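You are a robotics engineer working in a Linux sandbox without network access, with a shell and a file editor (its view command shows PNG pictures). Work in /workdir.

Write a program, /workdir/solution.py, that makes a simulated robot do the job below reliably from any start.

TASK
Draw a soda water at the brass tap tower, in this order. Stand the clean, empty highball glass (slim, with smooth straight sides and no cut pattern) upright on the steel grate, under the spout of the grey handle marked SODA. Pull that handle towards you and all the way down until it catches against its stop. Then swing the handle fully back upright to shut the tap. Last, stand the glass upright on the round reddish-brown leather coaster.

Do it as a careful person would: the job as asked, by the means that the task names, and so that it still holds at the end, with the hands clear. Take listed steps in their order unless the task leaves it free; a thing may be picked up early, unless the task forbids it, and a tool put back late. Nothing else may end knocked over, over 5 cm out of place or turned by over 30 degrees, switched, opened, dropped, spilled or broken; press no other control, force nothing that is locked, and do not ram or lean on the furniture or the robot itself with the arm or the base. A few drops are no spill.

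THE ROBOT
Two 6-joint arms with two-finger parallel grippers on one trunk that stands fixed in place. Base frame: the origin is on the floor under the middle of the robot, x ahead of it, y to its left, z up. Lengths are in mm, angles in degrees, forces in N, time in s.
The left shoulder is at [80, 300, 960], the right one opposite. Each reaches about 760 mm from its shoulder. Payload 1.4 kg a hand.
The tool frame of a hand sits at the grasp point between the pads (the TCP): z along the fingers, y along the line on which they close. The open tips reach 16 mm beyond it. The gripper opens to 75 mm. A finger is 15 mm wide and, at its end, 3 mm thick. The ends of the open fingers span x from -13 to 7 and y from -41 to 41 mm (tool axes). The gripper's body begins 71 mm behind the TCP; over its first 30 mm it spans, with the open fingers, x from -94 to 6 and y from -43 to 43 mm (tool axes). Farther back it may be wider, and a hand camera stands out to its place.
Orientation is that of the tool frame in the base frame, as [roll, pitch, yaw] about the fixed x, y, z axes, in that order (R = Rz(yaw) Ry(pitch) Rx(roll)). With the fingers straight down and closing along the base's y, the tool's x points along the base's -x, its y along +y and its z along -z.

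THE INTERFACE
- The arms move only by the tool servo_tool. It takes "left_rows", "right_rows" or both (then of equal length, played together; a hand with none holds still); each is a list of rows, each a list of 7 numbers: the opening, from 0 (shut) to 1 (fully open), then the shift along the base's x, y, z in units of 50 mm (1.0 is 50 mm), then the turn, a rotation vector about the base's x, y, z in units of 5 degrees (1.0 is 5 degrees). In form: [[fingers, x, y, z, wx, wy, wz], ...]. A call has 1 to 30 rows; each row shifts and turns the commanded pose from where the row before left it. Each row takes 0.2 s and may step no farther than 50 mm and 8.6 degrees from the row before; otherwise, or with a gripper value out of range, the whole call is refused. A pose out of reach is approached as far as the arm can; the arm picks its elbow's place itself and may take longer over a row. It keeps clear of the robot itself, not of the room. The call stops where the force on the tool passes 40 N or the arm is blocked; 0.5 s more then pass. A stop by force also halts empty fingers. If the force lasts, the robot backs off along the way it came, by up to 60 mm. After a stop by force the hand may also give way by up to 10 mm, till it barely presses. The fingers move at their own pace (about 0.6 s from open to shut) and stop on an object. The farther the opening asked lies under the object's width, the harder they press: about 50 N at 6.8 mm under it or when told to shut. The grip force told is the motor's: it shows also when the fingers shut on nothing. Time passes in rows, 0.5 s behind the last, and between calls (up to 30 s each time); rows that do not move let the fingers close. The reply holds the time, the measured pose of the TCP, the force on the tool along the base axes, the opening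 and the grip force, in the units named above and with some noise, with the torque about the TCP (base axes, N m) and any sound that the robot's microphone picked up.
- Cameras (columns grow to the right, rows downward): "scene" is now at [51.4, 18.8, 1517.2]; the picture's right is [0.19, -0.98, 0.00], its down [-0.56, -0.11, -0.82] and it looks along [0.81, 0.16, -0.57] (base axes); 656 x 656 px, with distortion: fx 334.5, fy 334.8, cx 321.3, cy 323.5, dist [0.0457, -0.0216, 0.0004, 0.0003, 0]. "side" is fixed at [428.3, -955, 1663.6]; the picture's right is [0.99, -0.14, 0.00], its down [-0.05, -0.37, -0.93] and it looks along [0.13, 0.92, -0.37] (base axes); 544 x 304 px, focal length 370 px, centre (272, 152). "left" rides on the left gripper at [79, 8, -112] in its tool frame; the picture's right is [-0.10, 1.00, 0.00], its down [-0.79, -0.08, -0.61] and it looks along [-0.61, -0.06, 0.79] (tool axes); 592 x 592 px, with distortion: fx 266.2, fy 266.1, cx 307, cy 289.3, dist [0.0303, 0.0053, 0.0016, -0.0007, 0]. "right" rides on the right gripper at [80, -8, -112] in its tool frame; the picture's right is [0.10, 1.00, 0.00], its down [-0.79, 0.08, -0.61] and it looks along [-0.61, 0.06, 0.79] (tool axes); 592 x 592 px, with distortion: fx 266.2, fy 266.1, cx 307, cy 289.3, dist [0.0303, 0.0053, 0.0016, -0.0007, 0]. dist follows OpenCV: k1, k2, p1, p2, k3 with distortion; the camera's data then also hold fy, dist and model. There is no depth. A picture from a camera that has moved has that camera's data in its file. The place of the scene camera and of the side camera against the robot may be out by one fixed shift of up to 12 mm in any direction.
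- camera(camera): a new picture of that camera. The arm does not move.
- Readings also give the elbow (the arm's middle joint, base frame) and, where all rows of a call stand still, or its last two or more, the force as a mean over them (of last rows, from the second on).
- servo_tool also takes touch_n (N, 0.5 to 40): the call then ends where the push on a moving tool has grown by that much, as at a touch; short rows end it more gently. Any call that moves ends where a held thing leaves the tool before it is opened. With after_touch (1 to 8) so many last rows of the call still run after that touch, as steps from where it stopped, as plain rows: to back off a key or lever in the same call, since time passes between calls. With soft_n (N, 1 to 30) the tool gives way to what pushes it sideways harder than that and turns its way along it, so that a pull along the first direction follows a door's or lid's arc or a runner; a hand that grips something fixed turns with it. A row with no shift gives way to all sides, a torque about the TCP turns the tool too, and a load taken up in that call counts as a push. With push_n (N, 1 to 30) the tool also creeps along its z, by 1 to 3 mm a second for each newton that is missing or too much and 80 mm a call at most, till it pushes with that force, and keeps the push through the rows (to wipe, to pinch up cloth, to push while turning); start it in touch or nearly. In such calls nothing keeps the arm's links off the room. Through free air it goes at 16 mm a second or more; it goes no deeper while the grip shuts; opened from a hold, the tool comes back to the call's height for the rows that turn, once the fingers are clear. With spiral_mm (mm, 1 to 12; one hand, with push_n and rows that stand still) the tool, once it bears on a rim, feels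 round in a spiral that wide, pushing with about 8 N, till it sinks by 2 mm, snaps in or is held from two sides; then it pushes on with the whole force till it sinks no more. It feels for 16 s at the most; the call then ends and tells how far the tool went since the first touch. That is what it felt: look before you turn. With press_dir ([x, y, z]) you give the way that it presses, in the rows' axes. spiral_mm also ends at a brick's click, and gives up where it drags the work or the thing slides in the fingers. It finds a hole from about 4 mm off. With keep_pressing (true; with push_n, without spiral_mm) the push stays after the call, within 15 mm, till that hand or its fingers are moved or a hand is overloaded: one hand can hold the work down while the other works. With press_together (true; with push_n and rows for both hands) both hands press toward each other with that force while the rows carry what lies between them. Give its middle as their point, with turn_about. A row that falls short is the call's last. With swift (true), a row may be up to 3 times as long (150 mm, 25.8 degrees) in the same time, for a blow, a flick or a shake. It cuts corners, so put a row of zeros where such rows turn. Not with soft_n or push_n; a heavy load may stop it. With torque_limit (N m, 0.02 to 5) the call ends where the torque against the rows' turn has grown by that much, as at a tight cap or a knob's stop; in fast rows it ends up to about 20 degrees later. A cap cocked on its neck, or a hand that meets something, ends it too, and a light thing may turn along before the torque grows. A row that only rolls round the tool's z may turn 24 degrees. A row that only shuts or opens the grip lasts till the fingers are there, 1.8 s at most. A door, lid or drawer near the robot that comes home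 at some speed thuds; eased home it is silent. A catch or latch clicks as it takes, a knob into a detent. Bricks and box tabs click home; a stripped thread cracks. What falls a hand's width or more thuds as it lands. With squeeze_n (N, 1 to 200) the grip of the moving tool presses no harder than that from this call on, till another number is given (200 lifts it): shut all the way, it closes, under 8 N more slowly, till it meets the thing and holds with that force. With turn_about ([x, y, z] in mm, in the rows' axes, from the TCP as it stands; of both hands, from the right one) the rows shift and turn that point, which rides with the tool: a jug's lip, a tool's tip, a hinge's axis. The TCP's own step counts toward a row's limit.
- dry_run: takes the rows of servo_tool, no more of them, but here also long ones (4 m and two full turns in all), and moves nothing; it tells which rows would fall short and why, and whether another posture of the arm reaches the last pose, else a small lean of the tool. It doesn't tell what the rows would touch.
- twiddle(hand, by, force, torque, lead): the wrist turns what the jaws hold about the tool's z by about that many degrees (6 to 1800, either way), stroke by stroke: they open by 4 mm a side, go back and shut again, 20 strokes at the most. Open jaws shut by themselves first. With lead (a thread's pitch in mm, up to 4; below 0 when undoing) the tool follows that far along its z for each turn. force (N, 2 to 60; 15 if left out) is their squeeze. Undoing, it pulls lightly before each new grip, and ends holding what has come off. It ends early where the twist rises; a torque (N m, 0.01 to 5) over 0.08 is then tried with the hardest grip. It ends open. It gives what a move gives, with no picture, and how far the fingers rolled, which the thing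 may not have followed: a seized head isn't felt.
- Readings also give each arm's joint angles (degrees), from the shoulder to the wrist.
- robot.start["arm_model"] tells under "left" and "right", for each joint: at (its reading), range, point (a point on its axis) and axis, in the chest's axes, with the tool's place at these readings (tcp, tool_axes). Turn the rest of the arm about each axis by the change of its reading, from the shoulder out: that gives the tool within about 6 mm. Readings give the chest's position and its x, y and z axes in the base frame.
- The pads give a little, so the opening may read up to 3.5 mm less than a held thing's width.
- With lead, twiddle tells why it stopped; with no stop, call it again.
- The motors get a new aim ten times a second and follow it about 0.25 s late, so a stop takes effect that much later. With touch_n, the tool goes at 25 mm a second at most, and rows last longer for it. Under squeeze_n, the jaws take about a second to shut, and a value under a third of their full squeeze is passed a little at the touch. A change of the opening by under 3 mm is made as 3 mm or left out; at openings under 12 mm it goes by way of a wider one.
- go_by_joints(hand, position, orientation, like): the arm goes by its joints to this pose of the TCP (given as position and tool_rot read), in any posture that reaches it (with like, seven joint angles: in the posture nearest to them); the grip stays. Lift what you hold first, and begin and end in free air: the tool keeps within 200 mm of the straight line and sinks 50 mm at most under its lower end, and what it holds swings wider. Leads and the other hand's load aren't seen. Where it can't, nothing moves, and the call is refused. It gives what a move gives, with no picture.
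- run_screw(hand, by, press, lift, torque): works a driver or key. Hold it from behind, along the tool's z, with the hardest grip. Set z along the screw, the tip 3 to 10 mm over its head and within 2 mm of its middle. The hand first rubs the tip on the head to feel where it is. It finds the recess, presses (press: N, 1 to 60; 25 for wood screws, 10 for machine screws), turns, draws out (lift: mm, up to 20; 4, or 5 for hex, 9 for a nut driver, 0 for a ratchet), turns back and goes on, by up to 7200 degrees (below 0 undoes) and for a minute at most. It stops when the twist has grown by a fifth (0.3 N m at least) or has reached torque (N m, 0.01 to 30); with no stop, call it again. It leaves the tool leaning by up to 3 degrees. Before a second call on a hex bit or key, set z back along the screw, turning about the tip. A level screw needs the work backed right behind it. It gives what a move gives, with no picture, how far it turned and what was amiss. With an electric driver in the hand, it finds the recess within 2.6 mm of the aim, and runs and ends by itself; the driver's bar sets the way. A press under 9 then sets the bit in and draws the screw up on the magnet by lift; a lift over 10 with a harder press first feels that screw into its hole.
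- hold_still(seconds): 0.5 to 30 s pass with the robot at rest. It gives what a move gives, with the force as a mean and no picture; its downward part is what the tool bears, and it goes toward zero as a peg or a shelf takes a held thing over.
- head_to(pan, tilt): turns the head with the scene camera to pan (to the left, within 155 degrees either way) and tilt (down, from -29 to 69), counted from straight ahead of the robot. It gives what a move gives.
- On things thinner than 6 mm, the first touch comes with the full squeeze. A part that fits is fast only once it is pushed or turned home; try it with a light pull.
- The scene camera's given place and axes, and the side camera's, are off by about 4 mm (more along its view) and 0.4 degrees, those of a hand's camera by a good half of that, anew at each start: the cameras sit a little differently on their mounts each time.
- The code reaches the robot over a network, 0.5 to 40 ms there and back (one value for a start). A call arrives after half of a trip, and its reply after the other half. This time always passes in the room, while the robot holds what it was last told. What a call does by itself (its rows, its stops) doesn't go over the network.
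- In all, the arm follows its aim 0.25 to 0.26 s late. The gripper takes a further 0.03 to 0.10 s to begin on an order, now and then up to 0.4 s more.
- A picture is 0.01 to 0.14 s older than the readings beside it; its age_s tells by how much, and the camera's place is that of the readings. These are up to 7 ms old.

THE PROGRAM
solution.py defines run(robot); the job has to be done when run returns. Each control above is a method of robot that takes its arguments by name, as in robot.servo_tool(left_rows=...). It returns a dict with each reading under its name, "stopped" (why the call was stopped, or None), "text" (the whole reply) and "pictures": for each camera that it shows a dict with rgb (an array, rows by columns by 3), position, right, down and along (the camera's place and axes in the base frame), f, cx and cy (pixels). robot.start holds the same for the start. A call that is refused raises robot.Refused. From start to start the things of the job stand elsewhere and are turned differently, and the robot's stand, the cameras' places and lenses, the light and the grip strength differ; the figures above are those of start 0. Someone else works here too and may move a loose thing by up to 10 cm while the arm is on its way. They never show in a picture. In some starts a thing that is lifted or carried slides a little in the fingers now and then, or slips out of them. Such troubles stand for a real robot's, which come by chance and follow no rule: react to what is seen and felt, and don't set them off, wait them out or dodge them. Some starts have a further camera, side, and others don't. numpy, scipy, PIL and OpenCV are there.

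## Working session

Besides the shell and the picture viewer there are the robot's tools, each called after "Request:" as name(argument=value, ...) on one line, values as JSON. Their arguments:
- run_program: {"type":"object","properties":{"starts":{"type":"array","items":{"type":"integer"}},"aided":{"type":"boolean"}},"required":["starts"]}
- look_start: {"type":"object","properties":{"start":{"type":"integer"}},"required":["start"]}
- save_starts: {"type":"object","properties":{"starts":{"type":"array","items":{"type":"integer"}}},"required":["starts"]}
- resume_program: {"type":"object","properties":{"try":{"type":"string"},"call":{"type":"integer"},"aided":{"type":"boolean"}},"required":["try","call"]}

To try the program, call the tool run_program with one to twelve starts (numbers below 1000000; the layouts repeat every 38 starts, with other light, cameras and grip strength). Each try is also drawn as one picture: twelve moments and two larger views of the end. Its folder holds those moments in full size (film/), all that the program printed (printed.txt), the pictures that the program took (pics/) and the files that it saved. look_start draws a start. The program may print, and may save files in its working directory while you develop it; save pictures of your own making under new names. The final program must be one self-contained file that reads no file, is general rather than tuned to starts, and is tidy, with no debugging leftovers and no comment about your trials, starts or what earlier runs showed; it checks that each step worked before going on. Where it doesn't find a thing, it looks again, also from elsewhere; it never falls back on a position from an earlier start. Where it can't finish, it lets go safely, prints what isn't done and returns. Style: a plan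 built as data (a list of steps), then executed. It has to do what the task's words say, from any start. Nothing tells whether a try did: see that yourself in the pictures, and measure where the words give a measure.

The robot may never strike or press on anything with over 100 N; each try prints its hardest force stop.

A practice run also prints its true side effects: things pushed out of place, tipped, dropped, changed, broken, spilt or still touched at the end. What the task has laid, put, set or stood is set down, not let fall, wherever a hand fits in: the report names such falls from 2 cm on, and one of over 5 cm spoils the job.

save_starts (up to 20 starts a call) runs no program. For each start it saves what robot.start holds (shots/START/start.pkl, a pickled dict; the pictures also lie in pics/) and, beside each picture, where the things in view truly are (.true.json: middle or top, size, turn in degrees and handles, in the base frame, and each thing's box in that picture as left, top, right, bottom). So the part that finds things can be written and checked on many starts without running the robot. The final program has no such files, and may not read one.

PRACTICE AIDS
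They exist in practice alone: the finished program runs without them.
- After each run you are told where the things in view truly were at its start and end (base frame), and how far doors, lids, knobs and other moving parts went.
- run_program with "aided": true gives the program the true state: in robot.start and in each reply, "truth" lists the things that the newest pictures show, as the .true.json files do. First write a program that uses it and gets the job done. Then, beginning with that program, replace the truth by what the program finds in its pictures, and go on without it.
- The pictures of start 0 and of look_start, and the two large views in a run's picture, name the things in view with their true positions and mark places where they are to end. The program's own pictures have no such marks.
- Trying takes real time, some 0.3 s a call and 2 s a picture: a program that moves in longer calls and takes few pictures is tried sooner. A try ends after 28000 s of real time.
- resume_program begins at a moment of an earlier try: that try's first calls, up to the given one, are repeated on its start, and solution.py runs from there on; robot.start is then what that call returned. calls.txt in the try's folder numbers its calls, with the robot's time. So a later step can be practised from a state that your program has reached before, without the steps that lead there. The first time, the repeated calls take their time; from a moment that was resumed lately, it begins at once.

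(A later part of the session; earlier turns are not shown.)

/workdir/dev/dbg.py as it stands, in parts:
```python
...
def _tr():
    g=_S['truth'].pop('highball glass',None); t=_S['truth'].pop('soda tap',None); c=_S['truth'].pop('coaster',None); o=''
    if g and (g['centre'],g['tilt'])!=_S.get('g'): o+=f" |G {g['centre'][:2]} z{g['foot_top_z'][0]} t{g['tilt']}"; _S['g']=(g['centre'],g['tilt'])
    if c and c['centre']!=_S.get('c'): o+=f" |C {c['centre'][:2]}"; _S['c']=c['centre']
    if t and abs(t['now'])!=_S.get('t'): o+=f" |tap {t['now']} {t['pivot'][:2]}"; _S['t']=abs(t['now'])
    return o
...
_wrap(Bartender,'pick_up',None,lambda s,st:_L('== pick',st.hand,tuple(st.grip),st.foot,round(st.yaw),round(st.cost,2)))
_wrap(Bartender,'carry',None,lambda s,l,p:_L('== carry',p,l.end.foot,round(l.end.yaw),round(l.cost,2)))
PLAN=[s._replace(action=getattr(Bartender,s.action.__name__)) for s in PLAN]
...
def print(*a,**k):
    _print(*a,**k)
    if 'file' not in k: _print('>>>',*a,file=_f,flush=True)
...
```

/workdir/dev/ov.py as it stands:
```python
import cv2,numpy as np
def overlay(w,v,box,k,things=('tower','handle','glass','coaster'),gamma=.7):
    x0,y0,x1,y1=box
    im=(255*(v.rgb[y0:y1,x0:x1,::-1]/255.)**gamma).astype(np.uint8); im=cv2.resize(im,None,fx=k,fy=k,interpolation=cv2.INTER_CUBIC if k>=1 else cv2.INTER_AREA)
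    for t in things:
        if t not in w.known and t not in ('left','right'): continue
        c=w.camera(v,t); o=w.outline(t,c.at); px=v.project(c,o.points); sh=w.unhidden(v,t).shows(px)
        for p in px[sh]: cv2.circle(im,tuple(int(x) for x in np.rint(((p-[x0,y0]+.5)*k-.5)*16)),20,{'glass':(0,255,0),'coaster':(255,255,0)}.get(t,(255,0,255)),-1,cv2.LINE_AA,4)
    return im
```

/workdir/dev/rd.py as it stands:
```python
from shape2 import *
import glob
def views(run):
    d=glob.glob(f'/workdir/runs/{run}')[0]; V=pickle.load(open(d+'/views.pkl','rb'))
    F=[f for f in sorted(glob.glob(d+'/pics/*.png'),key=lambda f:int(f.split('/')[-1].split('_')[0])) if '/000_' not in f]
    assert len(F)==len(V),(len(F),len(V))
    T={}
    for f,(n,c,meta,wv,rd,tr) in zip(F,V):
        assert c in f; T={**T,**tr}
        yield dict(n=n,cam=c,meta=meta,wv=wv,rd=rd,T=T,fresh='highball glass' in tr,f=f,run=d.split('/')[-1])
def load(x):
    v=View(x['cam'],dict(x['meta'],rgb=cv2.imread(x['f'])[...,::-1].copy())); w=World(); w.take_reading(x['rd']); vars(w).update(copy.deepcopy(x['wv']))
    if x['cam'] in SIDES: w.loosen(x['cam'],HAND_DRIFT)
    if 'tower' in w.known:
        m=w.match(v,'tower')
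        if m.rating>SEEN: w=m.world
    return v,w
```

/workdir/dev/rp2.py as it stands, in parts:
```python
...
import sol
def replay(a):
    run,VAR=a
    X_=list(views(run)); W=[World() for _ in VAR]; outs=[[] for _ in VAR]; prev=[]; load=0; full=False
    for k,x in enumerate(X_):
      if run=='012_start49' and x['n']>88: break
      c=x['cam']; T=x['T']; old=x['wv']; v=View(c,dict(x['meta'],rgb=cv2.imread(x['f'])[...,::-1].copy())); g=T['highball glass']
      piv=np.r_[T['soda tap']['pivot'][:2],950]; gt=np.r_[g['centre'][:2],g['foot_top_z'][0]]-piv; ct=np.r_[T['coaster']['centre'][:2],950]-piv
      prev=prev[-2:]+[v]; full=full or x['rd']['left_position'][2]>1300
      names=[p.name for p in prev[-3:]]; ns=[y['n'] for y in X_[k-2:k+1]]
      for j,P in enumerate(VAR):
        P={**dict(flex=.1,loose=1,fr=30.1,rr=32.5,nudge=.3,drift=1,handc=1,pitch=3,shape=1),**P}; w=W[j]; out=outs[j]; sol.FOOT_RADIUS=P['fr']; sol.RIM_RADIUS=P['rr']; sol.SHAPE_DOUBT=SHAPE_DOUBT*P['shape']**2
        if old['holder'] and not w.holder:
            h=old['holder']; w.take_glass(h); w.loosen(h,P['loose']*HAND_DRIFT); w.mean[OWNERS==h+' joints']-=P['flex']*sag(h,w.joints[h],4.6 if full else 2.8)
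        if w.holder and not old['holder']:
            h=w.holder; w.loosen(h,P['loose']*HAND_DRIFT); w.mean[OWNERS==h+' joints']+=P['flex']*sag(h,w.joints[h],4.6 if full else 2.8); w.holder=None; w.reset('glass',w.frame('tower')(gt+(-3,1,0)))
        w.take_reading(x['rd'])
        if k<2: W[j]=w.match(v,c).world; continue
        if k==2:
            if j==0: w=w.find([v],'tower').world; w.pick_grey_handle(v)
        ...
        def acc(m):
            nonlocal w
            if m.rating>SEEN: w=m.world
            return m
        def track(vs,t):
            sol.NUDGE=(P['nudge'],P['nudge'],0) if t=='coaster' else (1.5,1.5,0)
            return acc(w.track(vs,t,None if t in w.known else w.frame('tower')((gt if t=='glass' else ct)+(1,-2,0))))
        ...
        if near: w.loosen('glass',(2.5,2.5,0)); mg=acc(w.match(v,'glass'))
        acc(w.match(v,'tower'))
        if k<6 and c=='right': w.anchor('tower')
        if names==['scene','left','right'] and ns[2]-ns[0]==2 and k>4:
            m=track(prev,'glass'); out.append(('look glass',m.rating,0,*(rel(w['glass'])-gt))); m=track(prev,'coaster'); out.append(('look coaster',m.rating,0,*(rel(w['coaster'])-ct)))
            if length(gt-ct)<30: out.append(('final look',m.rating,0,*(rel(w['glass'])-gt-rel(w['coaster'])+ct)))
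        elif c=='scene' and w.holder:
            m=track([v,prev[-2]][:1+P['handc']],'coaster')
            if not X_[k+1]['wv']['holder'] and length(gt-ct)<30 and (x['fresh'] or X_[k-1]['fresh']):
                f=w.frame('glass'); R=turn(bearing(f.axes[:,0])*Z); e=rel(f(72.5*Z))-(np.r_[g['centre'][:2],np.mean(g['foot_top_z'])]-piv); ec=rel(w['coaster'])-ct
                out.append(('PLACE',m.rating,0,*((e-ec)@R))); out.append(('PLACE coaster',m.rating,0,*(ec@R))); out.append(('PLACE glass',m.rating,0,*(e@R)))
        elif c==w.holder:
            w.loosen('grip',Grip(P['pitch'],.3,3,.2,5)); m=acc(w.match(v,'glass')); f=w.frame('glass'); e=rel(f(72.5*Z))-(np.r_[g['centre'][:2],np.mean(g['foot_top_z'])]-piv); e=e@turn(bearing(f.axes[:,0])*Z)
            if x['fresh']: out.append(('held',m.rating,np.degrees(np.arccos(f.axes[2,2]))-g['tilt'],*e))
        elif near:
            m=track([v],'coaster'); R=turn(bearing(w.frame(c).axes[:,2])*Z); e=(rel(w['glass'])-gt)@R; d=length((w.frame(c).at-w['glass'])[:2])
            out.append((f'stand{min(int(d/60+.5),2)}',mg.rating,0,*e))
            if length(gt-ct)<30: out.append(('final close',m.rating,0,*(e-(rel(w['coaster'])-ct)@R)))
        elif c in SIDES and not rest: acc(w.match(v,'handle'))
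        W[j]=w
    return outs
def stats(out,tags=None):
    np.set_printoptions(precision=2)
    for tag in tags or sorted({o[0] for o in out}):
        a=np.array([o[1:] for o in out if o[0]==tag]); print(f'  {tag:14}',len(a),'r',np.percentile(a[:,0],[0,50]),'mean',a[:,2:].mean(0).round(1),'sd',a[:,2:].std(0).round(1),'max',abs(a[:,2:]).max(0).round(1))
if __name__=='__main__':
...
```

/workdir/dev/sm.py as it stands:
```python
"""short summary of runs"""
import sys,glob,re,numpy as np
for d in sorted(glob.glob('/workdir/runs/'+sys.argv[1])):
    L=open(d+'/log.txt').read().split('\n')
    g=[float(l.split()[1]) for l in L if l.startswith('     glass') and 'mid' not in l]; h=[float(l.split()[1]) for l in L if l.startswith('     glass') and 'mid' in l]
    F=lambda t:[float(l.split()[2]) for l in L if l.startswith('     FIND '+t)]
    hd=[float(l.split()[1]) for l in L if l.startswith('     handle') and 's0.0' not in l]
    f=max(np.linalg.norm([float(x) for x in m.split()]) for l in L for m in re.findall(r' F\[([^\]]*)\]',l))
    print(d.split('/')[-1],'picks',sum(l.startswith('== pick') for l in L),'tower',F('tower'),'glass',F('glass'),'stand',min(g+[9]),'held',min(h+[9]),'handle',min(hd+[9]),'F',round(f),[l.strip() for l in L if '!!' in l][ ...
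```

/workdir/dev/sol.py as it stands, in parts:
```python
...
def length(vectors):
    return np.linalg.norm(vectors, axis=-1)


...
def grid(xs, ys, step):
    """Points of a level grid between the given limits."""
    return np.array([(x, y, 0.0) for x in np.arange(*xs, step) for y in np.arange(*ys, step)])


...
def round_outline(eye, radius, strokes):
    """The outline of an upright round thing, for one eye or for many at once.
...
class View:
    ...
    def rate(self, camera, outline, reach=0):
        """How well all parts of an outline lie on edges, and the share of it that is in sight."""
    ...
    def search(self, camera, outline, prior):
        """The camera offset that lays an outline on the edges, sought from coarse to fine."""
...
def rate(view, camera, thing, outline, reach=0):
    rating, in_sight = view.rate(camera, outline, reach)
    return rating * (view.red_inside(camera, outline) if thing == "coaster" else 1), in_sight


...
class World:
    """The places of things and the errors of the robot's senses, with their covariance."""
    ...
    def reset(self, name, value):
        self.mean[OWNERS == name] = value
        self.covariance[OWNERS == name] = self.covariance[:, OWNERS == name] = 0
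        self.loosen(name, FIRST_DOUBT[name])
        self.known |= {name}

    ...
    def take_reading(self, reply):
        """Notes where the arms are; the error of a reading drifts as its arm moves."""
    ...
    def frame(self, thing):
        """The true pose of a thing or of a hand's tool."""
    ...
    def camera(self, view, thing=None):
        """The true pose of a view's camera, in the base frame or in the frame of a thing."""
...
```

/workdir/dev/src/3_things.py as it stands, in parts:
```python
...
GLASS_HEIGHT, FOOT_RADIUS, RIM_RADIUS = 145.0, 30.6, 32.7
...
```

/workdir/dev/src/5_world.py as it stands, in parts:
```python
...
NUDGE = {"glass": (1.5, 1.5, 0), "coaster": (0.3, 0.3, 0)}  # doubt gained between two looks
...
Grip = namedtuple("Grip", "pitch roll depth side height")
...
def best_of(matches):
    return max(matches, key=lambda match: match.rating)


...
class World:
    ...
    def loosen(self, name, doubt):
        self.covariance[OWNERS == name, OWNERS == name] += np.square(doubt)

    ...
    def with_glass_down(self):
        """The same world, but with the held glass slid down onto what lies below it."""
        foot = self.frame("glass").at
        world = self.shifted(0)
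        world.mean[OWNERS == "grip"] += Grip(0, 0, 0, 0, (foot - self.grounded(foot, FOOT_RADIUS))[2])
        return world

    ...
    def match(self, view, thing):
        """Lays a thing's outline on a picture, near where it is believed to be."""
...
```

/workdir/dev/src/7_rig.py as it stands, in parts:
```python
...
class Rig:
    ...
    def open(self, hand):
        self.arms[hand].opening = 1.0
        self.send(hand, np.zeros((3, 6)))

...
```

```bash
cd /workdir; sed -i 's/lambda s,l,p:_L/lambda s,l,p=None:_L/' dev/dbg.py; python dev/sm.py '014*'; for s in 102 103 105 106; do echo "--- $s"; grep -v "  try " runs/014_start$s/log.txt | cut -c1-150 | grep -v -E "tower .* e \[|PIC scene|FIND coaster" | grep -E "^>>>|PIC .*G|mid|close|== pick|err \[[^]]* [12][0-9]\.[0-9 ]\].*glass" | grep -B7 ">>> Try"; done
```

```text
014_start101 picks 3 tower [0.26] glass [0.3, 0.37, 0.36, 0.31, 0.36, 0.31] stand 0.24 held 0.15 handle 0.28 F 20 []
014_start102 picks 3 tower [0.28] glass [0.22, 0.34, 0.3, 0.34, 0.35, 0.27] stand 0.24 held 0.14 handle 0.45 F 23 []
014_start103 picks 3 tower [0.3] glass [0.41, 0.43, 0.41, 0.39, 0.41, 0.37] stand 0.28 held 0.14 handle 0.46 F 19 []
014_start104 picks 2 tower [0.28] glass [0.29, 0.3, 0.24, 0.31, 0.29] stand 0.28 held 0.15 handle 0.4 F 26 []
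014_start105 picks 1 tower [0.29] glass [0.32] stand 0.31 held 0.27 handle 9 F 19 []
014_start106 picks 5 tower [0.31] glass [0.41, 0.41, 0.41, 0.41, 0.37, 0.35, 0.37, 0.36] stand 0.27 held 0.15 handle 0.44 F 21 []
014_start107 picks 2 tower [0.28] glass [0.3, 0.32, 0.29, 0.31, 0.29] stand 0.21 held 0.13 handle 0.44 F 19 []
014_start108 picks 2 tower [0.31] glass [0.29, 0.36, 0.3, 0.34, 0.31] stand 0.21 held 0.12 handle 0.43 F 22 []
014_start109 picks 2 tower [0.3] glass [0.3, 0.36, 0.32, 0.36, 0.34] stand 0.24 held 0.14 handle 0.43 F 21 []
014_start87 picks 2 tower [0.27] glass [0.25, 0.28, 0.23, 0.3, 0.36] stand 0.24 held 0.17 handle 0.4 F 21 []
--- 102
#65 92.1 l close at [ 635.3  119.  1343.5] F[-1. -0.  1.] w31.7
== pick right (6, 0, 8, 0, 116) [570.5 121.3 962.3] 40 2.1
#100 144.2 r close at [ 576.9  128.8 1079.3] F[1. 1. 0.] w64.0
#102 PIC right |G [568.0, 120.0] z970.0 t1
     glass 0.31 s0.6 mid [570.1 121.5] z 965.9 t 0.9 grip [  6.9  -0.6   9.2   0.8 119. ]
     glass 0.30 s0.6 mid [570.  121.4] z 966.1 t 1.0 grip [  7.   -0.7   9.4   0.8 118.9]
#105 150.2 r n3 at [ 595.  109. 1108.] err [-0.7 -2.5 11.1] 0.8 q3 57 F[-6. -4. -6.] w64.0 glass [589.2 103.7 989.2]
>>> Trying again: the glass has slipped.
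--- 103
#22 33.9 r close at [ 567.7 -104.  1032.3] F[-3. -1.  0.] w62.8
#24 PIC right |G [565.0, -104.0] z959.0 t1
     glass 0.31 s0.7 mid [ 561.8 -107.9] z 959.8 t 1.7 grip [19.8  1.3  6.6 -0.  82.9]
     glass 0.31 s0.7 mid [ 562.1 -107.8] z 959.6 t 1.8 grip [19.6  1.3  6.3 -0.1 83.3]
#28 PIC right |G [554.0, -60.0] z950.0 t2
     glass 0.14 s0.7 mid [552.1 -63. ] z 965.9 t 0.4 grip [18.1  1.4  5.6 -0.1 90.1]
     glass 0.37 s0.6 mid [549. -64.] z 954.0 t 2.8 grip [ 15.8   0.9   7.4  -0.2 102.5]
>>> Trying again: the glass has slid in the fingers.
--- 105
#1 PIC left |G [633.0, 30.0] z950.0 t0 |C [650.0, -165.0] |tap 0.0 [630.0, 170.0]
== pick right (17, 0, 8, 0, 92) [629.   31.6 950. ] 30 1.7
#26 38.3 r close at [ 638.    36.5 1044.1] F[-3. -2.  1.] w61.1
#28 PIC right |G [633.0, 30.0] z965.0 t0
     glass 0.27 s0.7 mid [631.1  30.5] z 964.9 t 1.8 grip [15.4  1.   7.6  0.1 92.7]
     glass 0.28 s0.7 mid [631.2  30.5] z 964.3 t 1.6 grip [15.7  1.1  7.6  0.  93.3]
#31 43.8 r n3 at [ 611.   78. 1082.] err [-3.9  2.4 11.5] 0.9 q3 51 F[-14. -10.  -8.] w61.1 glass [605.6  74.3 989.1]
>>> Trying again: the glass has slipped.
--- 106
#25 38.0 r close at [ 618.2  -39.3 1034.2] F[-3. -1.  1.] w62.6
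#27 PIC right |G [612.0, -43.0] z961.0 t0
     glass 0.26 s0.7 mid [612.8 -42.8] z 960.7 t 2.1 grip [18.4  1.   6.4 -0.4 84.8]
     glass 0.29 s0.7 mid [611.8 -43.7] z 960.6 t 0.1 grip [20.4  0.   8.1  0.1 84.6]
#31 PIC right |G [585.0, -9.0] z950.0 t1
     glass 0.15 s0.7 mid [585.9  -4.6] z 990.0 t 0.7 grip [19.1  0.1  9.9 -0.2 79.6]
     glass 0.36 s0.6 mid [584.  -7.] z 951.1 t 0.8 grip [ 18.8   0.1  12.5   0.3 118.6]
>>> Trying again: the glass has slid in the fingers.
== pick right (20, 0, 7, 0, 82) [585.9  -8.2 950.2] 29 1.5
#51 78.5 r close at [ 590.5   -6.6 1029.3] F[-1. -0.  2.] w61.4
#52 79.9 r n4 at [ 595.   -5. 1054.] err [ 4.8  2.4 11.7] 2.2 q3 81 F[ 0.  1. -3.] w61.2 glass [591.7  -6.5 974.7]
#53 PIC right |G [586.0, -9.0] z950.0 t0
     glass 0.23 s0.6 mid [583.8 -11.2] z 980.8 t 1.4 grip [20.  -0.6 12.6  0.1 72.9]
     glass 0.34 s0.6 mid [584.6 -10.6] z 953.5 t 2.6 grip [ 16.3   0.9  10.4  -0.3 101. ]
>>> Trying again: the glass has slid in the fingers.
== pick right (20, 0, 7, 0, 82) [584.8  -7.1 950.2] 29 1.5
#71 114.6 r close at [ 591.1   -5.4 1031.8] F[-5. -2. -0.] w61.0
#73 PIC right |G [585.0, -6.0] z950.0 t1
     glass 0.33 s0.6 mid [584.9  -7.6] z 955.9 t 3.6 grip [15.3  0.8  8.3 -0.2 97.1]
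     glass 0.35 s0.6 mid [584.8  -7.6] z 954.3 t 2.8 grip [16.1  0.8  8.7 -0.2 98.6]
>>> Trying again: the glass has slid in the fingers.
```

```bash
cd /workdir; grep -v "  try " runs/014_start103/log.txt | grep -E "^#(2[3-9]|3[0-3]) " | cut -c1-140;  grep -v "  try " runs/014_start106/log.txt | grep -E "^#(2[6-9]|3[0-5]|7[2-6]) " | cut -c1-140; echo; grep -v "  try " runs/014_start101/log.txt | grep -v -E "tower .* e \[|PIC scene|FIND coaster" | sed -n '/== carry/,/== pick/p' | cut -c1-140 | head -48; python - <<'EOF'
import re,glob,numpy as np
E=[]
for f in sorted(glob.glob('runs/01[34]*/log.txt')):
    for l in open(f):
        m=re.search(r' n([2-9]) at .* err \[([^\]]*)\] ([\d.]+) .* glass',l)
        if m: E.append((float(m[3]),float(m[2].split()[2]),f[5:17],l.split()[0]))
print(sorted(E)[-22:])
EOF
```

```text
#23 35.4 r n5 at [ 569. -105. 1042.] err [ 1.7 -1.1 -3.5] 0.4 q3 100 F[ 0.  2. -4.] w62.8 glass [ 560.1 -107.8  960.1]
#24 PIC right |G [565.0, -104.0] z959.0 t1
#25 37.0 r n2 at [ 566. -104. 1052.] err [0.7 1.3 2.6] 0.6 q3 101 F[ 9.  3. -0.] w62.8 glass [ 560.7 -105.9  968.9]
#26 38.1 r n3 at [ 556.  -82. 1051.] err [-2.8 -0.3  2.3] 0.1 q3 101 F[-0. -2. -3.] w62.8 glass [550.6 -84.4 968.2]
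#27 39.8 r n3 at [ 557.  -60. 1054.] err [ 3.1 -0.5  5.5] 1.0 q3 99 F[-4. -2. -3.] w63.1 glass [552.7 -61.7 971.1]
#28 PIC right |G [554.0, -60.0] z950.0 t2
#29 42.9 r relax at [ 558.5  -61.7 1057.6] F[-2. -1. -2.] w63.1 glass [547.5 -66.1 955.6]
#30 44.2 r open at [ 558.6  -61.8 1057.6] F[-2. -1. -2.] w75.0
#31 47.4 r n13 at [ 442. -113. 1080.] err [1.  3.4 2. ] 0.3 q3 122 F[5. 2. 2.] w75.0
#32 51.5 r n18 at [ 304. -299. 1167.] err [-3.6  1.6 -1.2] 0.7 q3 99 F[ 1.  1. -3.] w75.0
#33 PIC scene |G [552.0, -59.0] z950.0 t0
#26 39.3 r n4 at [ 619.  -40. 1044.] err [ 1.4 -0.2 -2.2] 0.2 q3 79 F[-2. -0. -5.] w62.6 glass [611.5 -43.8 960.4]
#27 PIC right |G [612.0, -43.0] z961.0 t0
#28 40.8 r n1 at [ 617.  -36. 1048.] err [-0.3  0.8 -2.2] 0.3 q3 78 F[-7. -4. -6.] w62.6 glass [609.  -40.2 963.6]
#29 41.9 r n3 at [ 605.  -12. 1070.] err [1.  3.6 7.5] 1.3 q3 75 F[ 1.  0. -3.] w63.0 glass [599.7 -15.1 985. ]
#30 43.1 r n3 at [ 594.    1. 1069.] err [ 2.6 -4.   7.3] 1.4 q3 77 F[ 2. -0.  0.] w61.9 glass [588.7  -3.3 984.2]
#31 PIC right |G [585.0, -9.0] z950.0 t1
#32 46.3 r relax at [ 596.1   -0.8 1072.2] F[-4. -3.  0.] w61.9 glass [586.1  -8.1 953.6]
#33 48.0 r open at [ 596.1   -0.8 1072.2] F[ 0.  0. -0.] w75.0
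#34 51.2 r n13 at [ 483.  -59. 1091.] err [ 1.4  2.8 -1. ] 0.2 q3 108 F[4. 1. 1.] w75.0
#35 55.8 r n20 at [ 306. -296. 1175.] err [-3.6  1.2  1.6] 0.9 q3 98 F[ 0.  1. -0.] w75.0
#72 116.0 r n4 at [ 594.   -3. 1052.] err [3.  2.8 7.3] 1.5 q3 81 F[3. 0. 0.] w61.2 glass [589.4  -5.2 970.2]
#73 PIC right |G [585.0, -6.0] z950.0 t1
#74 119.2 r relax at [ 593.3   -2.4 1054. ] F[3. 3. 1.] w61.4 glass [582.2  -9.3 955.9]
#75 120.5 r open at [ 593.4   -2.4 1053.9] F[-4. -2. -1.] w75.0
#76 123.7 r n13 at [ 485.  -67. 1074.] err [4.2 0.7 0.1] 0.6 q3 112 F[4. 3. 2.] w75.0

== carry grate [513.2 318.4 962. ] 2 1.79
#25 PIC left |G [532.0, 193.0] z960.0 t1
     glass 0.23 s0.7 mid [540.7 192. ] z 964.7 t 4.7 grip [15.7  0.2  8.7 -0.6 80.1]
     glass 0.22 s0.7 mid [539.9 192. ] z 954.0 t 3.3 grip [17.2  0.8  9.1 -0.8 90.5]
#26 39.5 l n3 at [ 549.  191. 1062.] err [1.2 1.8 4.1] 0.4 q3 113 F[ 4. -2. -2.] w60.1 glass [540.8 192.2 981.9]
#27 40.4 l n2 at [ 545.  210. 1059.] err [ 0.9 -1.2  1. ] 0.2 q3 116 F[ 5. -2. -1.] w60.1 glass [535.8 210.3 979. ]
#28 41.6 l n3 at [ 540.  232. 1056.] err [ 0.9 -0.3 -1.1] 0.3 q3 118 F[ 5. -3. -1.] w60.1 glass [531.5 232.5 976.3]
#29 PIC left |G [524.0, 234.0] z969.0 t4
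     glass 0.30 s0.7 mid [533.1 233.1] z 978.7 t 0.9 grip [14.9  0.3  8.3 -0.6 79.9]
     glass 0.23 s0.7 mid [533.9 233.2] z 966.4 t 2.5 grip [17.9  0.4  8.4 -0.9 91.9]
#30 43.4 l n3 at [ 534.  253. 1060.] err [-0.7 -0.3  1.7] 0.3 q3 121 F[ 4. -2.  0.] w60.1 glass [525.8 253.9 979.8]
#31 44.5 l n3 at [ 529.  277. 1057.] err [-0.9  1.6 -0.9] 0.4 q3 124 F[ 4. -1. -0.] w60.1 glass [521.6 277.2 977.5]
#32 45.5 l n2 at [ 526.  296. 1059.] err [ 0.3 -1.1  0.3] 0.4 q3 124 F[-1.  0. -5.] w60.1 glass [518.  296.3 978.7]
#33 PIC left |G [509.0, 297.0] z965.0 t5
     glass 0.28 s0.7 mid [516.1 295.6] z 978.3 t 0.4 grip [14.4  0.3  9.  -0.7 80.3]
     glass 0.19 s0.7 mid [516.7 295.6] z 967.8 t 0.8 grip [14.   0.4  8.2 -0.8 90.8]
#34 47.3 l n3 at [ 523.  318. 1058.] err [ 0.6 -0.4  0.1] 0.2 q3 125 F[ 4. -1. -2.] w60.1 glass [513.5 317.9 977.5]
#35 PIC left |G [507.0, 319.0] z965.0 t5
     glass 0.28 s0.7 mid [513.7 317.8] z 978.0 t 0.0 grip [14.7  0.3  8.7 -0.7 79.8]
     glass 0.18 s0.7 mid [513.6 317.9] z 963.5 t 0.7 grip [15.4  0.6  9.1 -0.8 94.2]
#36 48.6 l n1 at [ 522.  318. 1054.] err [-0.2  0.5  2.6] 0.3 q3 126 F[ 1. -0.  0.] w60.1 glass [513.4 318.8 974. ]
#37 49.4 l n1 at [ 522.  318. 1053.] err [-0.2  0.3  1.5] 0.4 q3 126 F[-2.  0. -2.] w60.1 glass [513.3 318.8 973.6]
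#38 PIC left |G [506.0, 320.0] z961.0 t5
     glass 0.29 s0.7 mid [512.9 318.6] z 973.5 t 0.4 grip [14.8  0.3  8.6 -0.7 79.9]
     glass 0.19 s0.7 mid [513.2 318.7] z 963.1 t 0.7 grip [15.1  0.4  8.5 -0.7 90.2]
#39 50.8 l n1 at [ 523.  318. 1053.] err [ 1.3 -0.1  5.4] 0.8 q3 126 F[-1. -0.  0.] w60.1 glass [515.7 317.8 973.5]
#40 51.5 l n1 at [ 523.  318. 1053.] err [1.4 0.  5.4] 1.1 q3 127 F[1. 1. 2.] w60.1 glass [515.9 318.7 973. ]
#41 52.2 l n1 at [ 523.  319. 1053.] err [1.4 0.6 5.2] 1.1 q3 127 F[-2.  1.  1.] w60.1 glass [515.9 319.  973. ]
#42 53.4 l n3 at [ 526.  317. 1053.] err [ 3.6 -0.9 11.3] 2.0 q3 127 F[-0.  1.  4.] w60.1 glass [519.8 318.  972.5]
== rest_glass left
#43 56.0 l relax at [ 526.5  318.  1055.8] F[-4.  0. -1.] w60.1 glass [521.2 318.6 975.6]
#44 57.3 l open at [ 526.9  318.  1055.4] F[-3.  0.  1.] w75.0
#45 59.3 l n7 at [ 466.  315. 1055.] err [4.1 0.  0.1] 0.1 q3 138 F[ 4. -0.  1.] w75.0
#46 PIC left |G [522.0, 324.0] z962.0 t0
     glass 0.28 s1.0 [524.6 320.3 962.3]
#47 62.9 l n13 at [ 334.  310. 1070.] err [-1.7  0.4 -1.5] 0.5 q3 146 F[ 0. -2. -2.] w75.0
#48 65.9 l n12 at [ 313.  293. 1165.] err [ 0.3 -0.9 -0.2] 0.7 q3 99 F[ 0. -2. -2.] w75.0
#50 PIC left
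#51 PIC right
     FIND glass 0.37 [525.8 320.6 962.1]
== pick left (12, 0, 8, 0, 104) [525.9 320.7 962.1] 3 1.9
== carry grate [513.2 318.4 962. ] 2 1.9
#66 PIC left |G [523.0, 324.0] z969.0 t2
     glass 0.29 s0.6 mid [524.9 318.9] z 971.9 t 0.3 grip [ 12.4  -0.5   8.9  -0.1 108.4]
     glass 0.29 s0.6 mid [524.7 319. ] z 970.6 t 0.9 grip [ 13.1  -0.5   9.6  -0.2 109.7]
#67 90.3 l n1 at [ 536.  321. 1091.] err [-0.  -0.1  2.8] 0.9 q3 119 F[-2. -1. -4.] w61.4 glass [527.6 321.2 980.7]
#68 91.2 l n2 at [ 524.  319. 1090.] err [1.6 1.  2.7] 0.4 q3 120 F[ 4.  1. -0.] w61.4 glass [514.5 319.2 980.6]
#69 PIC left |G [514.0, 324.0] z980.0 t1
[(0.9, 4.2, '013_start47/', '#27'), (0.9, 4.8, '014_start104', '#110'), (0.9, 11.5, '014_start105', '#31'), (1.0, -14.2, '014_start105', '#29'), (1.0, -5.5, '014_start102', '#127'), (1.0, 4.8, '014_start102', '#46'), (1.0, 5.5, '014_start103', '#27'), (1.0, 6.0, '013_start87/', '#139'), (1.1, -4.5, '014_start107', '#33'), (1.1, 4.7, '013_start87/', '#48'), (1.1, 7.9, '014_start107', '#103'), (1.2, -15.7, '014_start87/', '#104'), (1.2, 10.0, '014_start87/', '#103'), (1.2, 12.2, '013_start47/', '#109'), (1.3, 7.5, '014_start106', '#29'), (1.3, 11.1, '013_start100', '#124'), (1.4, 7.3, '014_start106', '#30'), (1.5, 7.3, '014_start106', '#72'), (2.0, 11.3, '014_start101', '#42'), (2.2, 11.7, '014_start106', '#52'), (2.9, 16.6, '013_start101', '#32'), (4.6, 24.4, '013_start101', '#144')]
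```

```bash
cd /workdir; grep -v "  try " runs/014_start101/log.txt | sed -n '1,/^#30/p' | cut -c1-140 | grep -v "^#.* at " ; cat > /tmp/o1.py <<'EOF'
import sys; sys.path.insert(0,'/workdir/dev')
from rd import *
from ov import overlay
ims=[]
for x in views(sys.argv[1]):
    if x['n'] in map(int,sys.argv[2:]):
        v,w=load(x)
        if w.holder: w.loosen('grip',Grip(3,.3,3,.2,5))
        w=w.match(v,'glass').world
        ims.append(overlay(w,v,(0,0,592,440),1.5))
cv2.imwrite('/tmp/o.png',np.hstack(ims))
EOF
python /tmp/o1.py 014_start101 21 29
```

```text
#1 PIC left |G [532.0, 193.0] z950.0 t0 |C [597.0, -14.0] |tap 0.0 [580.0, 320.0]
     left 0.43 s1.0 [-0.7 -1.7 -0.5]
#3 PIC right
     right 0.40 s1.0 [-0.3  0.8  0.8]
#6 PIC scene
     FIND tower 0.26 [587.6 317.6  -0. ]
#7 PIC left
     tower 0.41 s0.5 [583.4 318.3   0.1] e [ 0.4 -7.4 -6.4 -3.6  3.2 -0.3]
#8 PIC right
     tower 0.26 s0.5 [583.2 318.5   0.1] e [-0.4 -2.1 -4.2  0.1  0.8 -1. ]
== stand_glass_on grate
#9 PIC scene
     tower 0.33 s0.8 [583.2 318.5   0.1] e [-5.4 -1.1  5.4  0.3  0.2  0.1]
#10 PIC left
     tower 0.41 s0.5 [583.2 318.5   0.1] e [-0.3 -6.4 -5.5 -3.6  3.3 -0.5]
#11 PIC right
     tower 0.26 s0.5 [583.2 318.5   0.1] e [-0.  -2.1 -5.2  0.2  0.7 -1. ]
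     FIND glass 0.30 [539.8 189.8 950.1]
     FIND coaster 0.53 [601.7 -17.6 950. ]
== pick left (20, 0, 7, 0, 82) [539.5 190.  950.1] -1 1.62
#14 PIC left
     glass 0.24 s1.0 [541.9 189.2 950.1]
     tower 0.39 s0.5 [583.2 318.5   0.1] e [  4.6  -3.2 -11.6  -0.9   3.6  -1.3]
#17 PIC left
     glass 0.29 s1.0 [541.6 188.5 950.5]
     tower 0.37 s0.3 [583.2 318.5   0.1] e [  8.   -1.7 -15.2  -0.8   3.4  -1.2]
#21 PIC left
     glass 0.24 s0.7 [542.6 190.8 950.8]
     tower 0.32 s0.2 [583.2 318.5   0.1] e [  8.1   0.1 -16.9  -0.7   3.2  -1.4]
== carry grate [513.2 318.4 962. ] 2 1.79
#25 PIC left |G [532.0, 193.0] z960.0 t1
     tower 0.33 s0.2 [583.2 318.5   0.1] e [  6.9  -0.2 -19.9  -0.6   3.4  -1.5]
     glass 0.23 s0.7 mid [540.7 192. ] z 964.7 t 4.7 grip [15.7  0.2  8.7 -0.6 80.1]
     glass 0.22 s0.7 mid [539.9 192. ] z 954.0 t 3.3 grip [17.2  0.8  9.1 -0.8 90.5]
#29 PIC left |G [524.0, 234.0] z969.0 t4
     tower 0.38 s0.2 [583.2 318.5   0.1] e [  9.   -0.  -17.2  -1.    3.3  -1.5]
     glass 0.30 s0.7 mid [533.1 233.1] z 978.7 t 0.9 grip [14.9  0.3  8.3 -0.6 79.9]
     glass 0.23 s0.7 mid [533.9 233.2] z 966.4 t 2.5 grip [17.9  0.4  8.4 -0.9 91.9]
```

View /tmp/o.png

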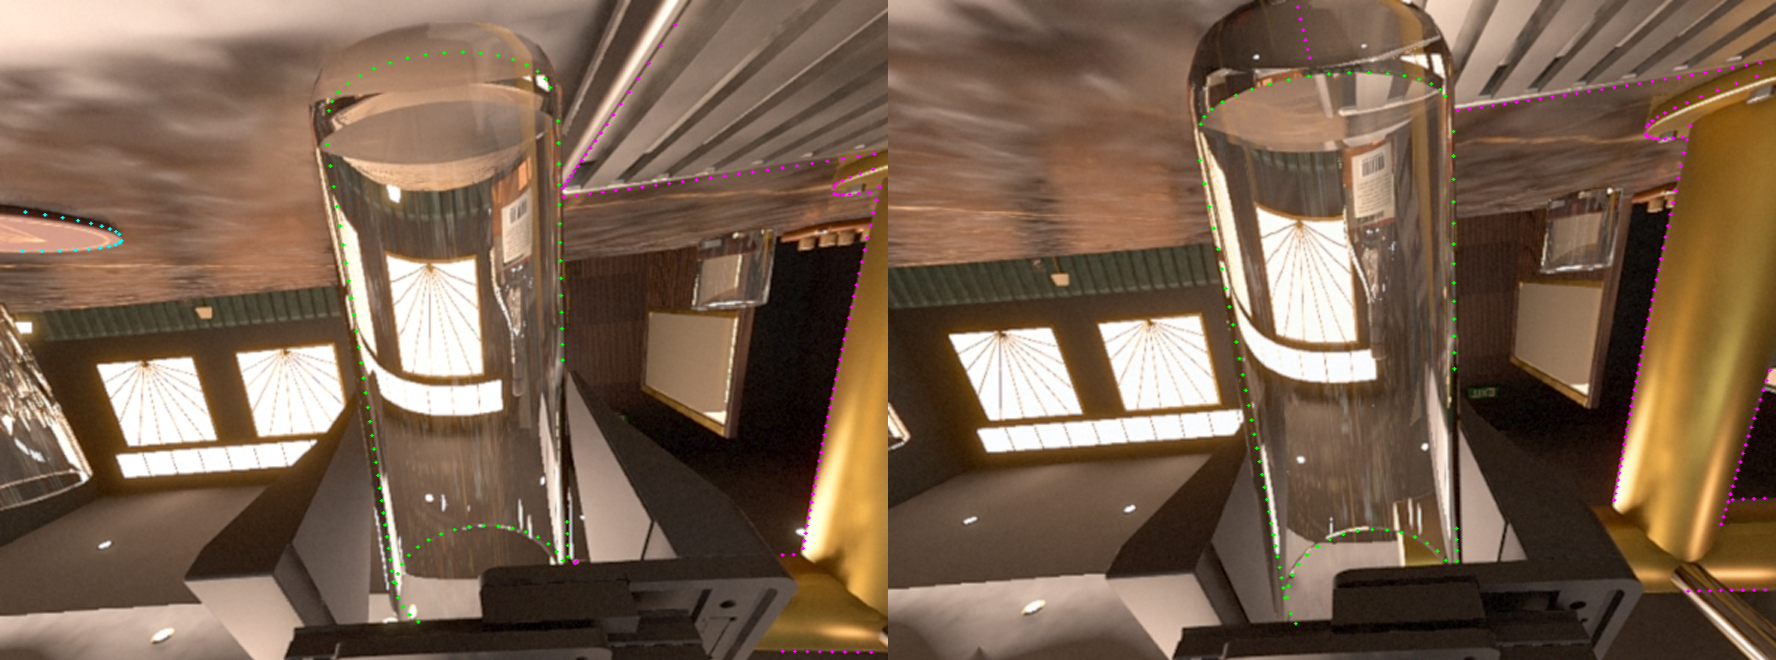

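```bash
cd /workdir/dev; cat > /tmp/arc.py <<'EOF'
import sys; sys.path.insert(0,'/workdir/dev')
from rd import *
import sol
H=np.arange(-8,30,1.); 
def one(d):
    out=[]; run=d.split('/')[-1]; full=False
    for x in views(run):
        c=x['cam']; full=full or x['rd']['left_position'][2]>1300
        if c=='scene' or x['wv']['holder'] or 'glass' not in x['wv']['known']: continue
        w=World(); w.take_reading(x['rd']); vars(w).update(copy.deepcopy(x['wv'])); g=x['T']['highball glass']
        dist=length((w.frame(c).at-w['glass'])[:2])
        if dist>150 or w.frame(c).at[2]>1150: continue
        v,w=load(x); piv=np.r_[x['T']['soda tap']['pivot'][:2],950]
        w.reset('glass',w.frame('tower')(np.r_[g['centre'][:2],g['foot_top_z'][0]]-piv)); m=w.match(v,'glass'); w=m.world; cam=w.camera(v,'glass')
        half=np.linspace(-.8,.8,30); prof=[]
        for back in (0,2):
            prof.append([v.rate(cam,round_outline(cam.at,31,[(half+back,28.1,h)]))[0] for h in H])
        out.append((int(dist/60+.5),full,prof))
    return out
from multiprocessing import Pool
R=sum(Pool(2).map(one,sorted(glob.glob('/workdir/runs/01[34]*')),1),[])
import matplotlib; matplotlib.use('agg'); import matplotlib.pyplot as plt
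f,A=plt.subplots(2,3,figsize=(15,7))
for fu in (0,1):
  for k in range(3):
    P=np.array([r[2] for r in R if r[0]==k and r[1]==fu]); a=A[fu,k]; a.plot(H,P[:,0].T,c='.8',lw=.5); a.plot(H,P[:,0].mean(0),'r'); a.plot(H,P[:,1].mean(0),'b'); a.set_title(f'full {fu} dist {k} n {len(P)}'); a.grid()
plt.tight_layout(); plt.savefig('/tmp/o.png',dpi=80)
EOF
OMP_NUM_THREADS=1 python /tmp/arc.py
```

```text
Traceback (most recent call last):
  File "/tmp/arc.py", line 22, in <module>
    import matplotlib; matplotlib.use('agg'); import matplotlib.pyplot as plt
    ^^^^^^^^^^^^^^^^^
ModuleNotFoundError: No module named 'matplotlib'
```

View /tmp/o.png

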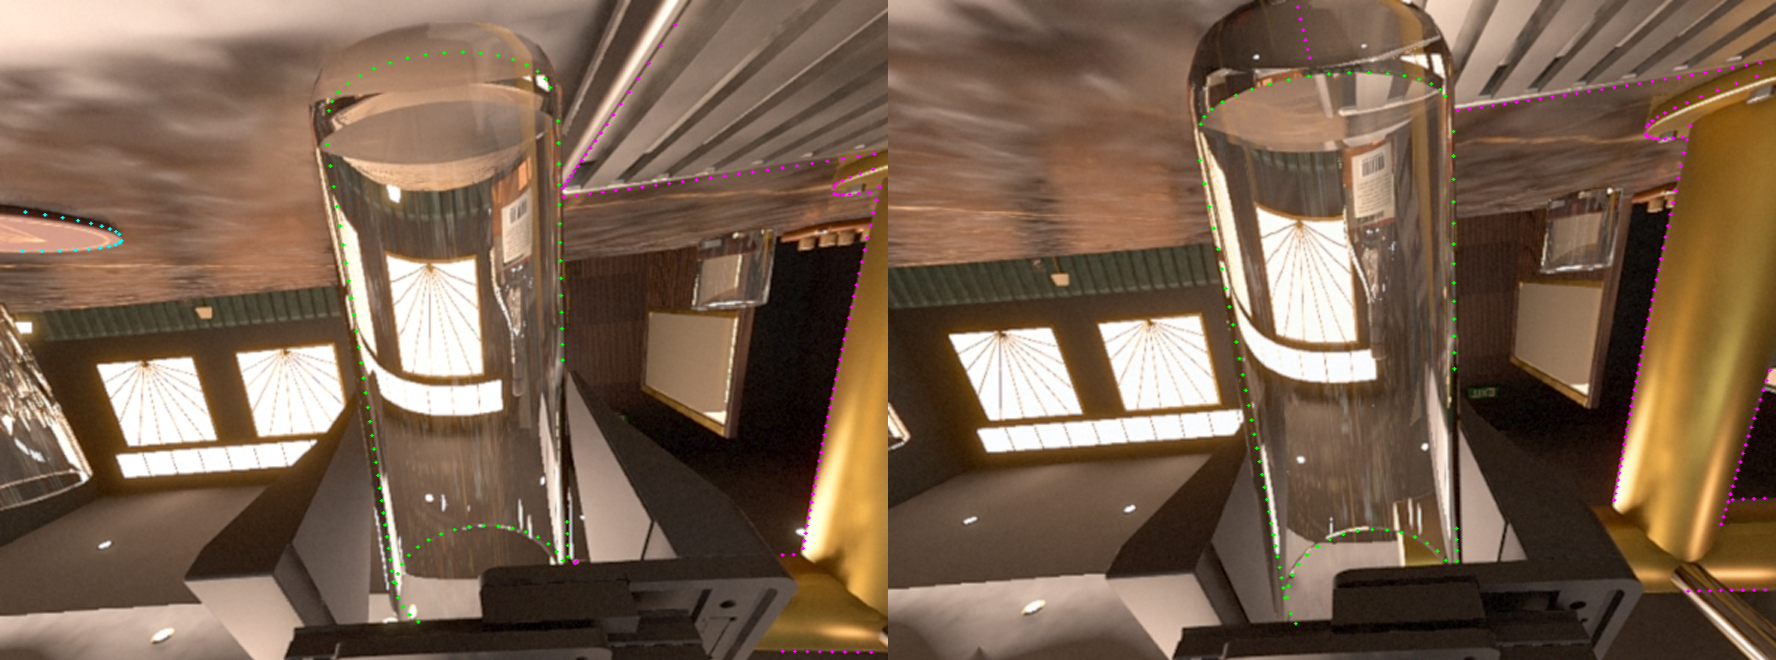

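```bash
cd /workdir/dev; python - <<'EOF'
s=open('/tmp/arc.py').read(); s=s[:s.index('import matplotlib')]+'''
print('         ',*[f'{h:2.0f}' for h in H])
for fu in (0,1):
  for k in range(3):
    P=np.array([r[2] for r in R if r[0]==k and r[1]==fu]); print(fu,k,f'{len(P):2d} nr',*[f'{100*x:2.0f}' for x in P[:,0].mean(0)])
    print(fu,k,f'{len(P):2d} fa',*[f'{100*x:2.0f}' for x in P[:,1].mean(0)])
'''
open('/tmp/arc.py','w').write(s)
EOF
OMP_NUM_THREADS=1 python /tmp/arc.py
```

```text
          -8 -7 -6 -5 -4 -3 -2 -1  0  1  2  3  4  5  6  7  8  9 10 11 12 13 14 15 16 17 18 19 20 21 22 23 24 25 26 27 28 29
0 0 24 nr  3  3  4  3  3  3  3 10 20  8  6  8  7  8 10  9 15 15  7 15 10  2  4  4  4  4  4  5  6  6  4  3  3  3  4  3  2  2
0 0 24 fa  7  5  5  6  5  5  5  5  6  6  7  7  6 12 16 12 11  9  9  8  7  6  5  4  4  4  4  3  3  2  2  2  2  2  2  2  2  2
0 1 41 nr  7  7  6  6  7  6  4  9 28 12  5  4  7  6 11  5  2  1  3 15 23  8  7  9  8  3  1  1  1  1  1  1  1  1  2  2  1  1
0 1 41 fa  7  6  6  5  3  2  3  4  8 10  8  6  5 11 22 16  6  3  2  1  1  2  2  2  2  2  2  2  2  2  2  2  2  2  2  2  2  2
0 2 24 nr  8  8  8  8  6  5  4 10 22 18  7  5  7  9 13 12  6  2  2 11 20 12  5  6  8 10  8  3  1  1  1  1  1  1  1  1  1  1
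0 2 24 fa  8  6  6  6  5  4  6  9 10  9  7  4  3  9 17 17  9  4  2  1  1  2  1  2  2  2  2  1  1  1  1  2  2  2  1  1  1  1
1 0 17 nr  1  1  2  2  2  4  3  9 14  6  7  5  7  9  9  8 11 10 13 10  8  4  5  7  8  8  7  8  5  2  2  1  1  1  1  1  1  1
1 0 17 fa  6  5  6  6  5  5  6  7  8  5  5 12 13 10  7  5  4  3  3  3  3  3  2  2  2  2  2  1  1  1  1  2  1  1  1  2  2  2
1 1 32 nr 10 10 10 11 11  9  5  8 20 12  5  5  7  8  8  4  2  2  6 22 17  6  8 10  6  3  3  1  0  1  1  1  1  1  1  1  1  1
1 1 32 fa  6  4  4  4  4  4  5  7  9  9  8  5 12 18 12  6  3  2  1  1  1  1  1  1  1  1  1  1  1  1  2  1  1  1  1  1  1  1
1 2 17 nr  8  7  6  6  7  9  9 15 19 13  8  5  8  8  6  5  2  0  6 29 26  5  7 13 18 14  4  0  0  0  0  0  0  0  0  0  0  0
1 2 17 fa  5  4  3  2  2  5 11 14 11  8  5  6 16 23 19  9  4  1  0  0  0  0  0  0  0  0  0  0  0  0  0  0  1  1  1  1  1  1
```

```bash
cd /workdir/dev; python - <<'EOF'
s=open('rp2.py').read()
s=s.replace("loose=1,fr=30.1,rr=32.5,","loose=0,arcs=[],fr=30.6,rr=32.7,").replace("sol.NUDGE=(P['nudge'],P['nudge'],0) if t=='coaster' else (1.5,1.5,0)","sol.NUDGE['coaster']=(P['nudge'],P['nudge'],0)")
s=s.replace("sol.RIM_RADIUS=P['rr'];","sol.RIM_RADIUS=P['rr']; sol.glass_outline=mk(P);")
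s=s.replace("def replay(a):",'''def mk(P):
    def glass_outline(eye):
        half, heights = np.linspace(-0.92, 0.92, 18), np.linspace(6, GLASS_HEIGHT - 4, 30)
        radii = np.interp(heights, (0, GLASS_HEIGHT), (P['fr'], P['rr']))
        rims = [(half + back, P['rr']-.6, 145) for back in (0, 2)]
        sides = [(side, radii, heights) for side in (1, 3)]
        return round_outline(eye, radii.mean(), rims + sides + [(half, P.get('foot',P['fr']-1.5), .3)]+[(half+b,r,h) for b,r,h in P['arcs']])
    return glass_outline
def replay(a):''')
s=s.replace("m=acc(w.match(v,'glass')); f=","m=acc(best_of(u.match(v,'glass') for u in (w,w.with_glass_down()))); f=")
s=s.replace("'mean',a[:,2:]","'2nd',np.percentile(a[:,1],[0,5,50,95,100]).round(1) if tag=='held' else '','mean',a[:,2:]")
s=s.replace("if not X_[k+1]['wv']","if k+1<len(X_) and not X_[k+1]['wv']")
open('rp2.py','w').write(s)
EOF
time OMP_NUM_THREADS=1 python rp2.py '01[34]*' '[{},dict(arcs=[(0,30.6,12.2)]),dict(arcs=[(0,30.6,12.2)],foot=28.1),dict(arcs=[(0,28.1,11.6)],foot=28.1),dict(arcs=[(0,30.6,12.2)],foot=28.1,fr=30.1)]' 'PLACE,final look,look glass,held,stand0,stand1,stand2'
```

```text
{}
  PLACE          15 r [0.11 0.32] 2nd  mean [-2.   0.4 -0.1] sd [2.7 1.7 2.3] max [7.1 3.6 5.5]
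  final look     15 r [0.3  0.43] 2nd  mean [-0.3  0.3  0.1] sd [1.6 1.1 0.2] max [3.1 2.7 0.6]
  look glass     71 r [0.25 0.32] 2nd  mean [-0.5 -0.4  0.2] sd [0.9 1.  0.2] max [2.1 2.4 0.6]
  held           201 r [0.22 0.3 ] 2nd [-4.8 -1.7 -0.1  1.7  4.4] mean [-0.6 -0.5  0. ] sd [2.5 1.5 2.5] max [ 8.5  4.5 11.1]
  stand0         41 r [0.21 0.29] 2nd  mean [-0.2 -0.4  0.3] sd [1.5 1.6 0.2] max [2.9 3.3 0.7]
  stand1         73 r [0.22 0.3 ] 2nd  mean [-0.8 -0.2  0.2] sd [1.3 1.4 0.2] max [4.  3.1 0.7]
  stand2         41 r [0.24 0.29] 2nd  mean [-0.7  0.1  0.2] sd [1.3 1.5 0.2] max [2.9 3.5 0.6]
{'arcs': [(0, 30.6, 12.2)]}
  PLACE          15 r [0.11 0.33] 2nd  mean [-1.6  0.5 -0.4] sd [2.7 1.6 2.3] max [7.2 3.7 5.5]
  final look     15 r [0.3  0.41] 2nd  mean [-0.8  0.2 -0. ] sd [1.6 1.1 0.2] max [4.  2.8 0.4]
  look glass     71 r [0.22 0.31] 2nd  mean [-0.9 -0.3  0.2] sd [0.9 1.  0.2] max [2.9 2.2 0.6]
  held           201 r [0.21 0.29] 2nd [-1.9 -1.3 -0.1  1.5  3.2] mean [-0.7 -0.5 -0.3] sd [2.4 1.5 1.8] max [8.5 4.5 5.6]
  stand0         41 r [0.22 0.29] 2nd  mean [-0.3 -0.3  0.2] sd [1.3 1.6 0.2] max [3.  3.7 0.7]
  stand1         73 r [0.22 0.29] 2nd  mean [-0.8 -0.2  0.2] sd [1.2 1.4 0.2] max [4.1 3.1 0.6]
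  stand2         41 r [0.24 0.29] 2nd  mean [-0.9  0.1  0.2] sd [1.3 1.5 0.2] max [3.4 3.7 0.5]
{'arcs': [(0, 30.6, 12.2)], 'foot': 28.1}
  PLACE          15 r [0.11 0.32] 2nd  mean [-2.1  0.6 -0.3] sd [2.5 1.7 2.2] max [7.2 3.8 5.5]
  final look     15 r [0.29 0.41] 2nd  mean [-1.   0.2 -0. ] sd [1.6 1.1 0.2] max [4.2 2.8 0.4]
  look glass     71 r [0.22 0.31] 2nd  mean [-1.1 -0.4  0.2] sd [0.9 1.  0.2] max [3.  2.2 0.6]
  held           201 r [0.17 0.28] 2nd [-3.7 -1.5 -0.1  2.1  4.1] mean [-1.  -0.5 -0.4] sd [2.5 1.5 1.9] max [8.6 4.5 5.5]
  stand0         41 r [0.18 0.25] 2nd  mean [-0.5 -0.3  0.2] sd [1.4 1.6 0.2] max [3.4 3.2 0.7]
  stand1         73 r [0.21 0.28] 2nd  mean [-1.1 -0.2  0.2] sd [1.2 1.4 0.2] max [4.3 3.1 0.6]
  stand2         41 r [0.24 0.28] 2nd  mean [-1.1  0.1  0.2] sd [1.4 1.5 0.2] max [3.1 3.6 0.5]
{'arcs': [(0, 28.1, 11.6)], 'foot': 28.1}
  PLACE          15 r [0.11 0.33] 2nd  mean [-1.9  0.5 -0.5] sd [2.6 1.7 2.2] max [7.1 3.7 5.6]
  final look     15 r [0.29 0.42] 2nd  mean [-1.1  0.1 -0. ] sd [1.7 1.1 0.2] max [4.3 2.8 0.3]
  look glass     71 r [0.23 0.3 ] 2nd  mean [-1.2 -0.4  0.2] sd [1.  1.  0.2] max [3.5 2.4 0.5]
  held           201 r [0.18 0.28] 2nd [-3.7 -1.3 -0.   1.8  4. ] mean [-1.  -0.5 -0.5] sd [2.4 1.5 2.1] max [ 8.5  4.5 12.1]
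  stand0         41 r [0.2  0.26] 2nd  mean [-0.7 -0.2  0.2] sd [1.4 1.7 0.2] max [3.5 3.3 0.6]
  stand1         73 r [0.22 0.29] 2nd  mean [-1.1 -0.1  0.2] sd [1.2 1.5 0.2] max [4.3 3.4 0.6]
  stand2         41 r [0.24 0.29] 2nd  mean [-1.2  0.1  0.2] sd [1.4 1.6 0.2] max [3.4 3.8 0.5]
{'arcs': [(0, 30.6, 12.2)], 'foot': 28.1, 'fr': 30.1}
  PLACE          15 r [0.11 0.33] 2nd  mean [-2.9  0.5 -0.1] sd [2.6 1.7 1.8] max [8.1 3.8 3.3]
  final look     15 r [0.27 0.41] 2nd  mean [-1.2  0.2 -0. ] sd [1.6 1.1 0.2] max [4.4 2.9 0.4]
  look glass     71 r [0.23 0.31] 2nd  mean [-1.3 -0.4  0.2] sd [0.9 1.  0.2] max [3.  2.3 0.6]
  held           201 r [0.19 0.29] 2nd [-2.8 -1.7 -0.2  2.   4.2] mean [-1.8 -0.5  0. ] sd [2.3 1.5 1.8] max [9.5 4.8 6.2]
  stand0         41 r [0.18 0.26] 2nd  mean [-0.9 -0.2  0.2] sd [1.3 1.6 0.2] max [4.1 3.  0.7]
  stand1         73 r [0.23 0.29] 2nd  mean [-1.3 -0.1  0.2] sd [1.3 1.4 0.2] max [4.4 3.1 0.6]
  stand2         41 r [0.24 0.29] 2nd  mean [-1.4  0.2  0.2] sd [1.4 1.6 0.2] max [3.4 3.7 0.5]
real	7m47.769s
user	14m14.543s
sys	0m6.138s
```

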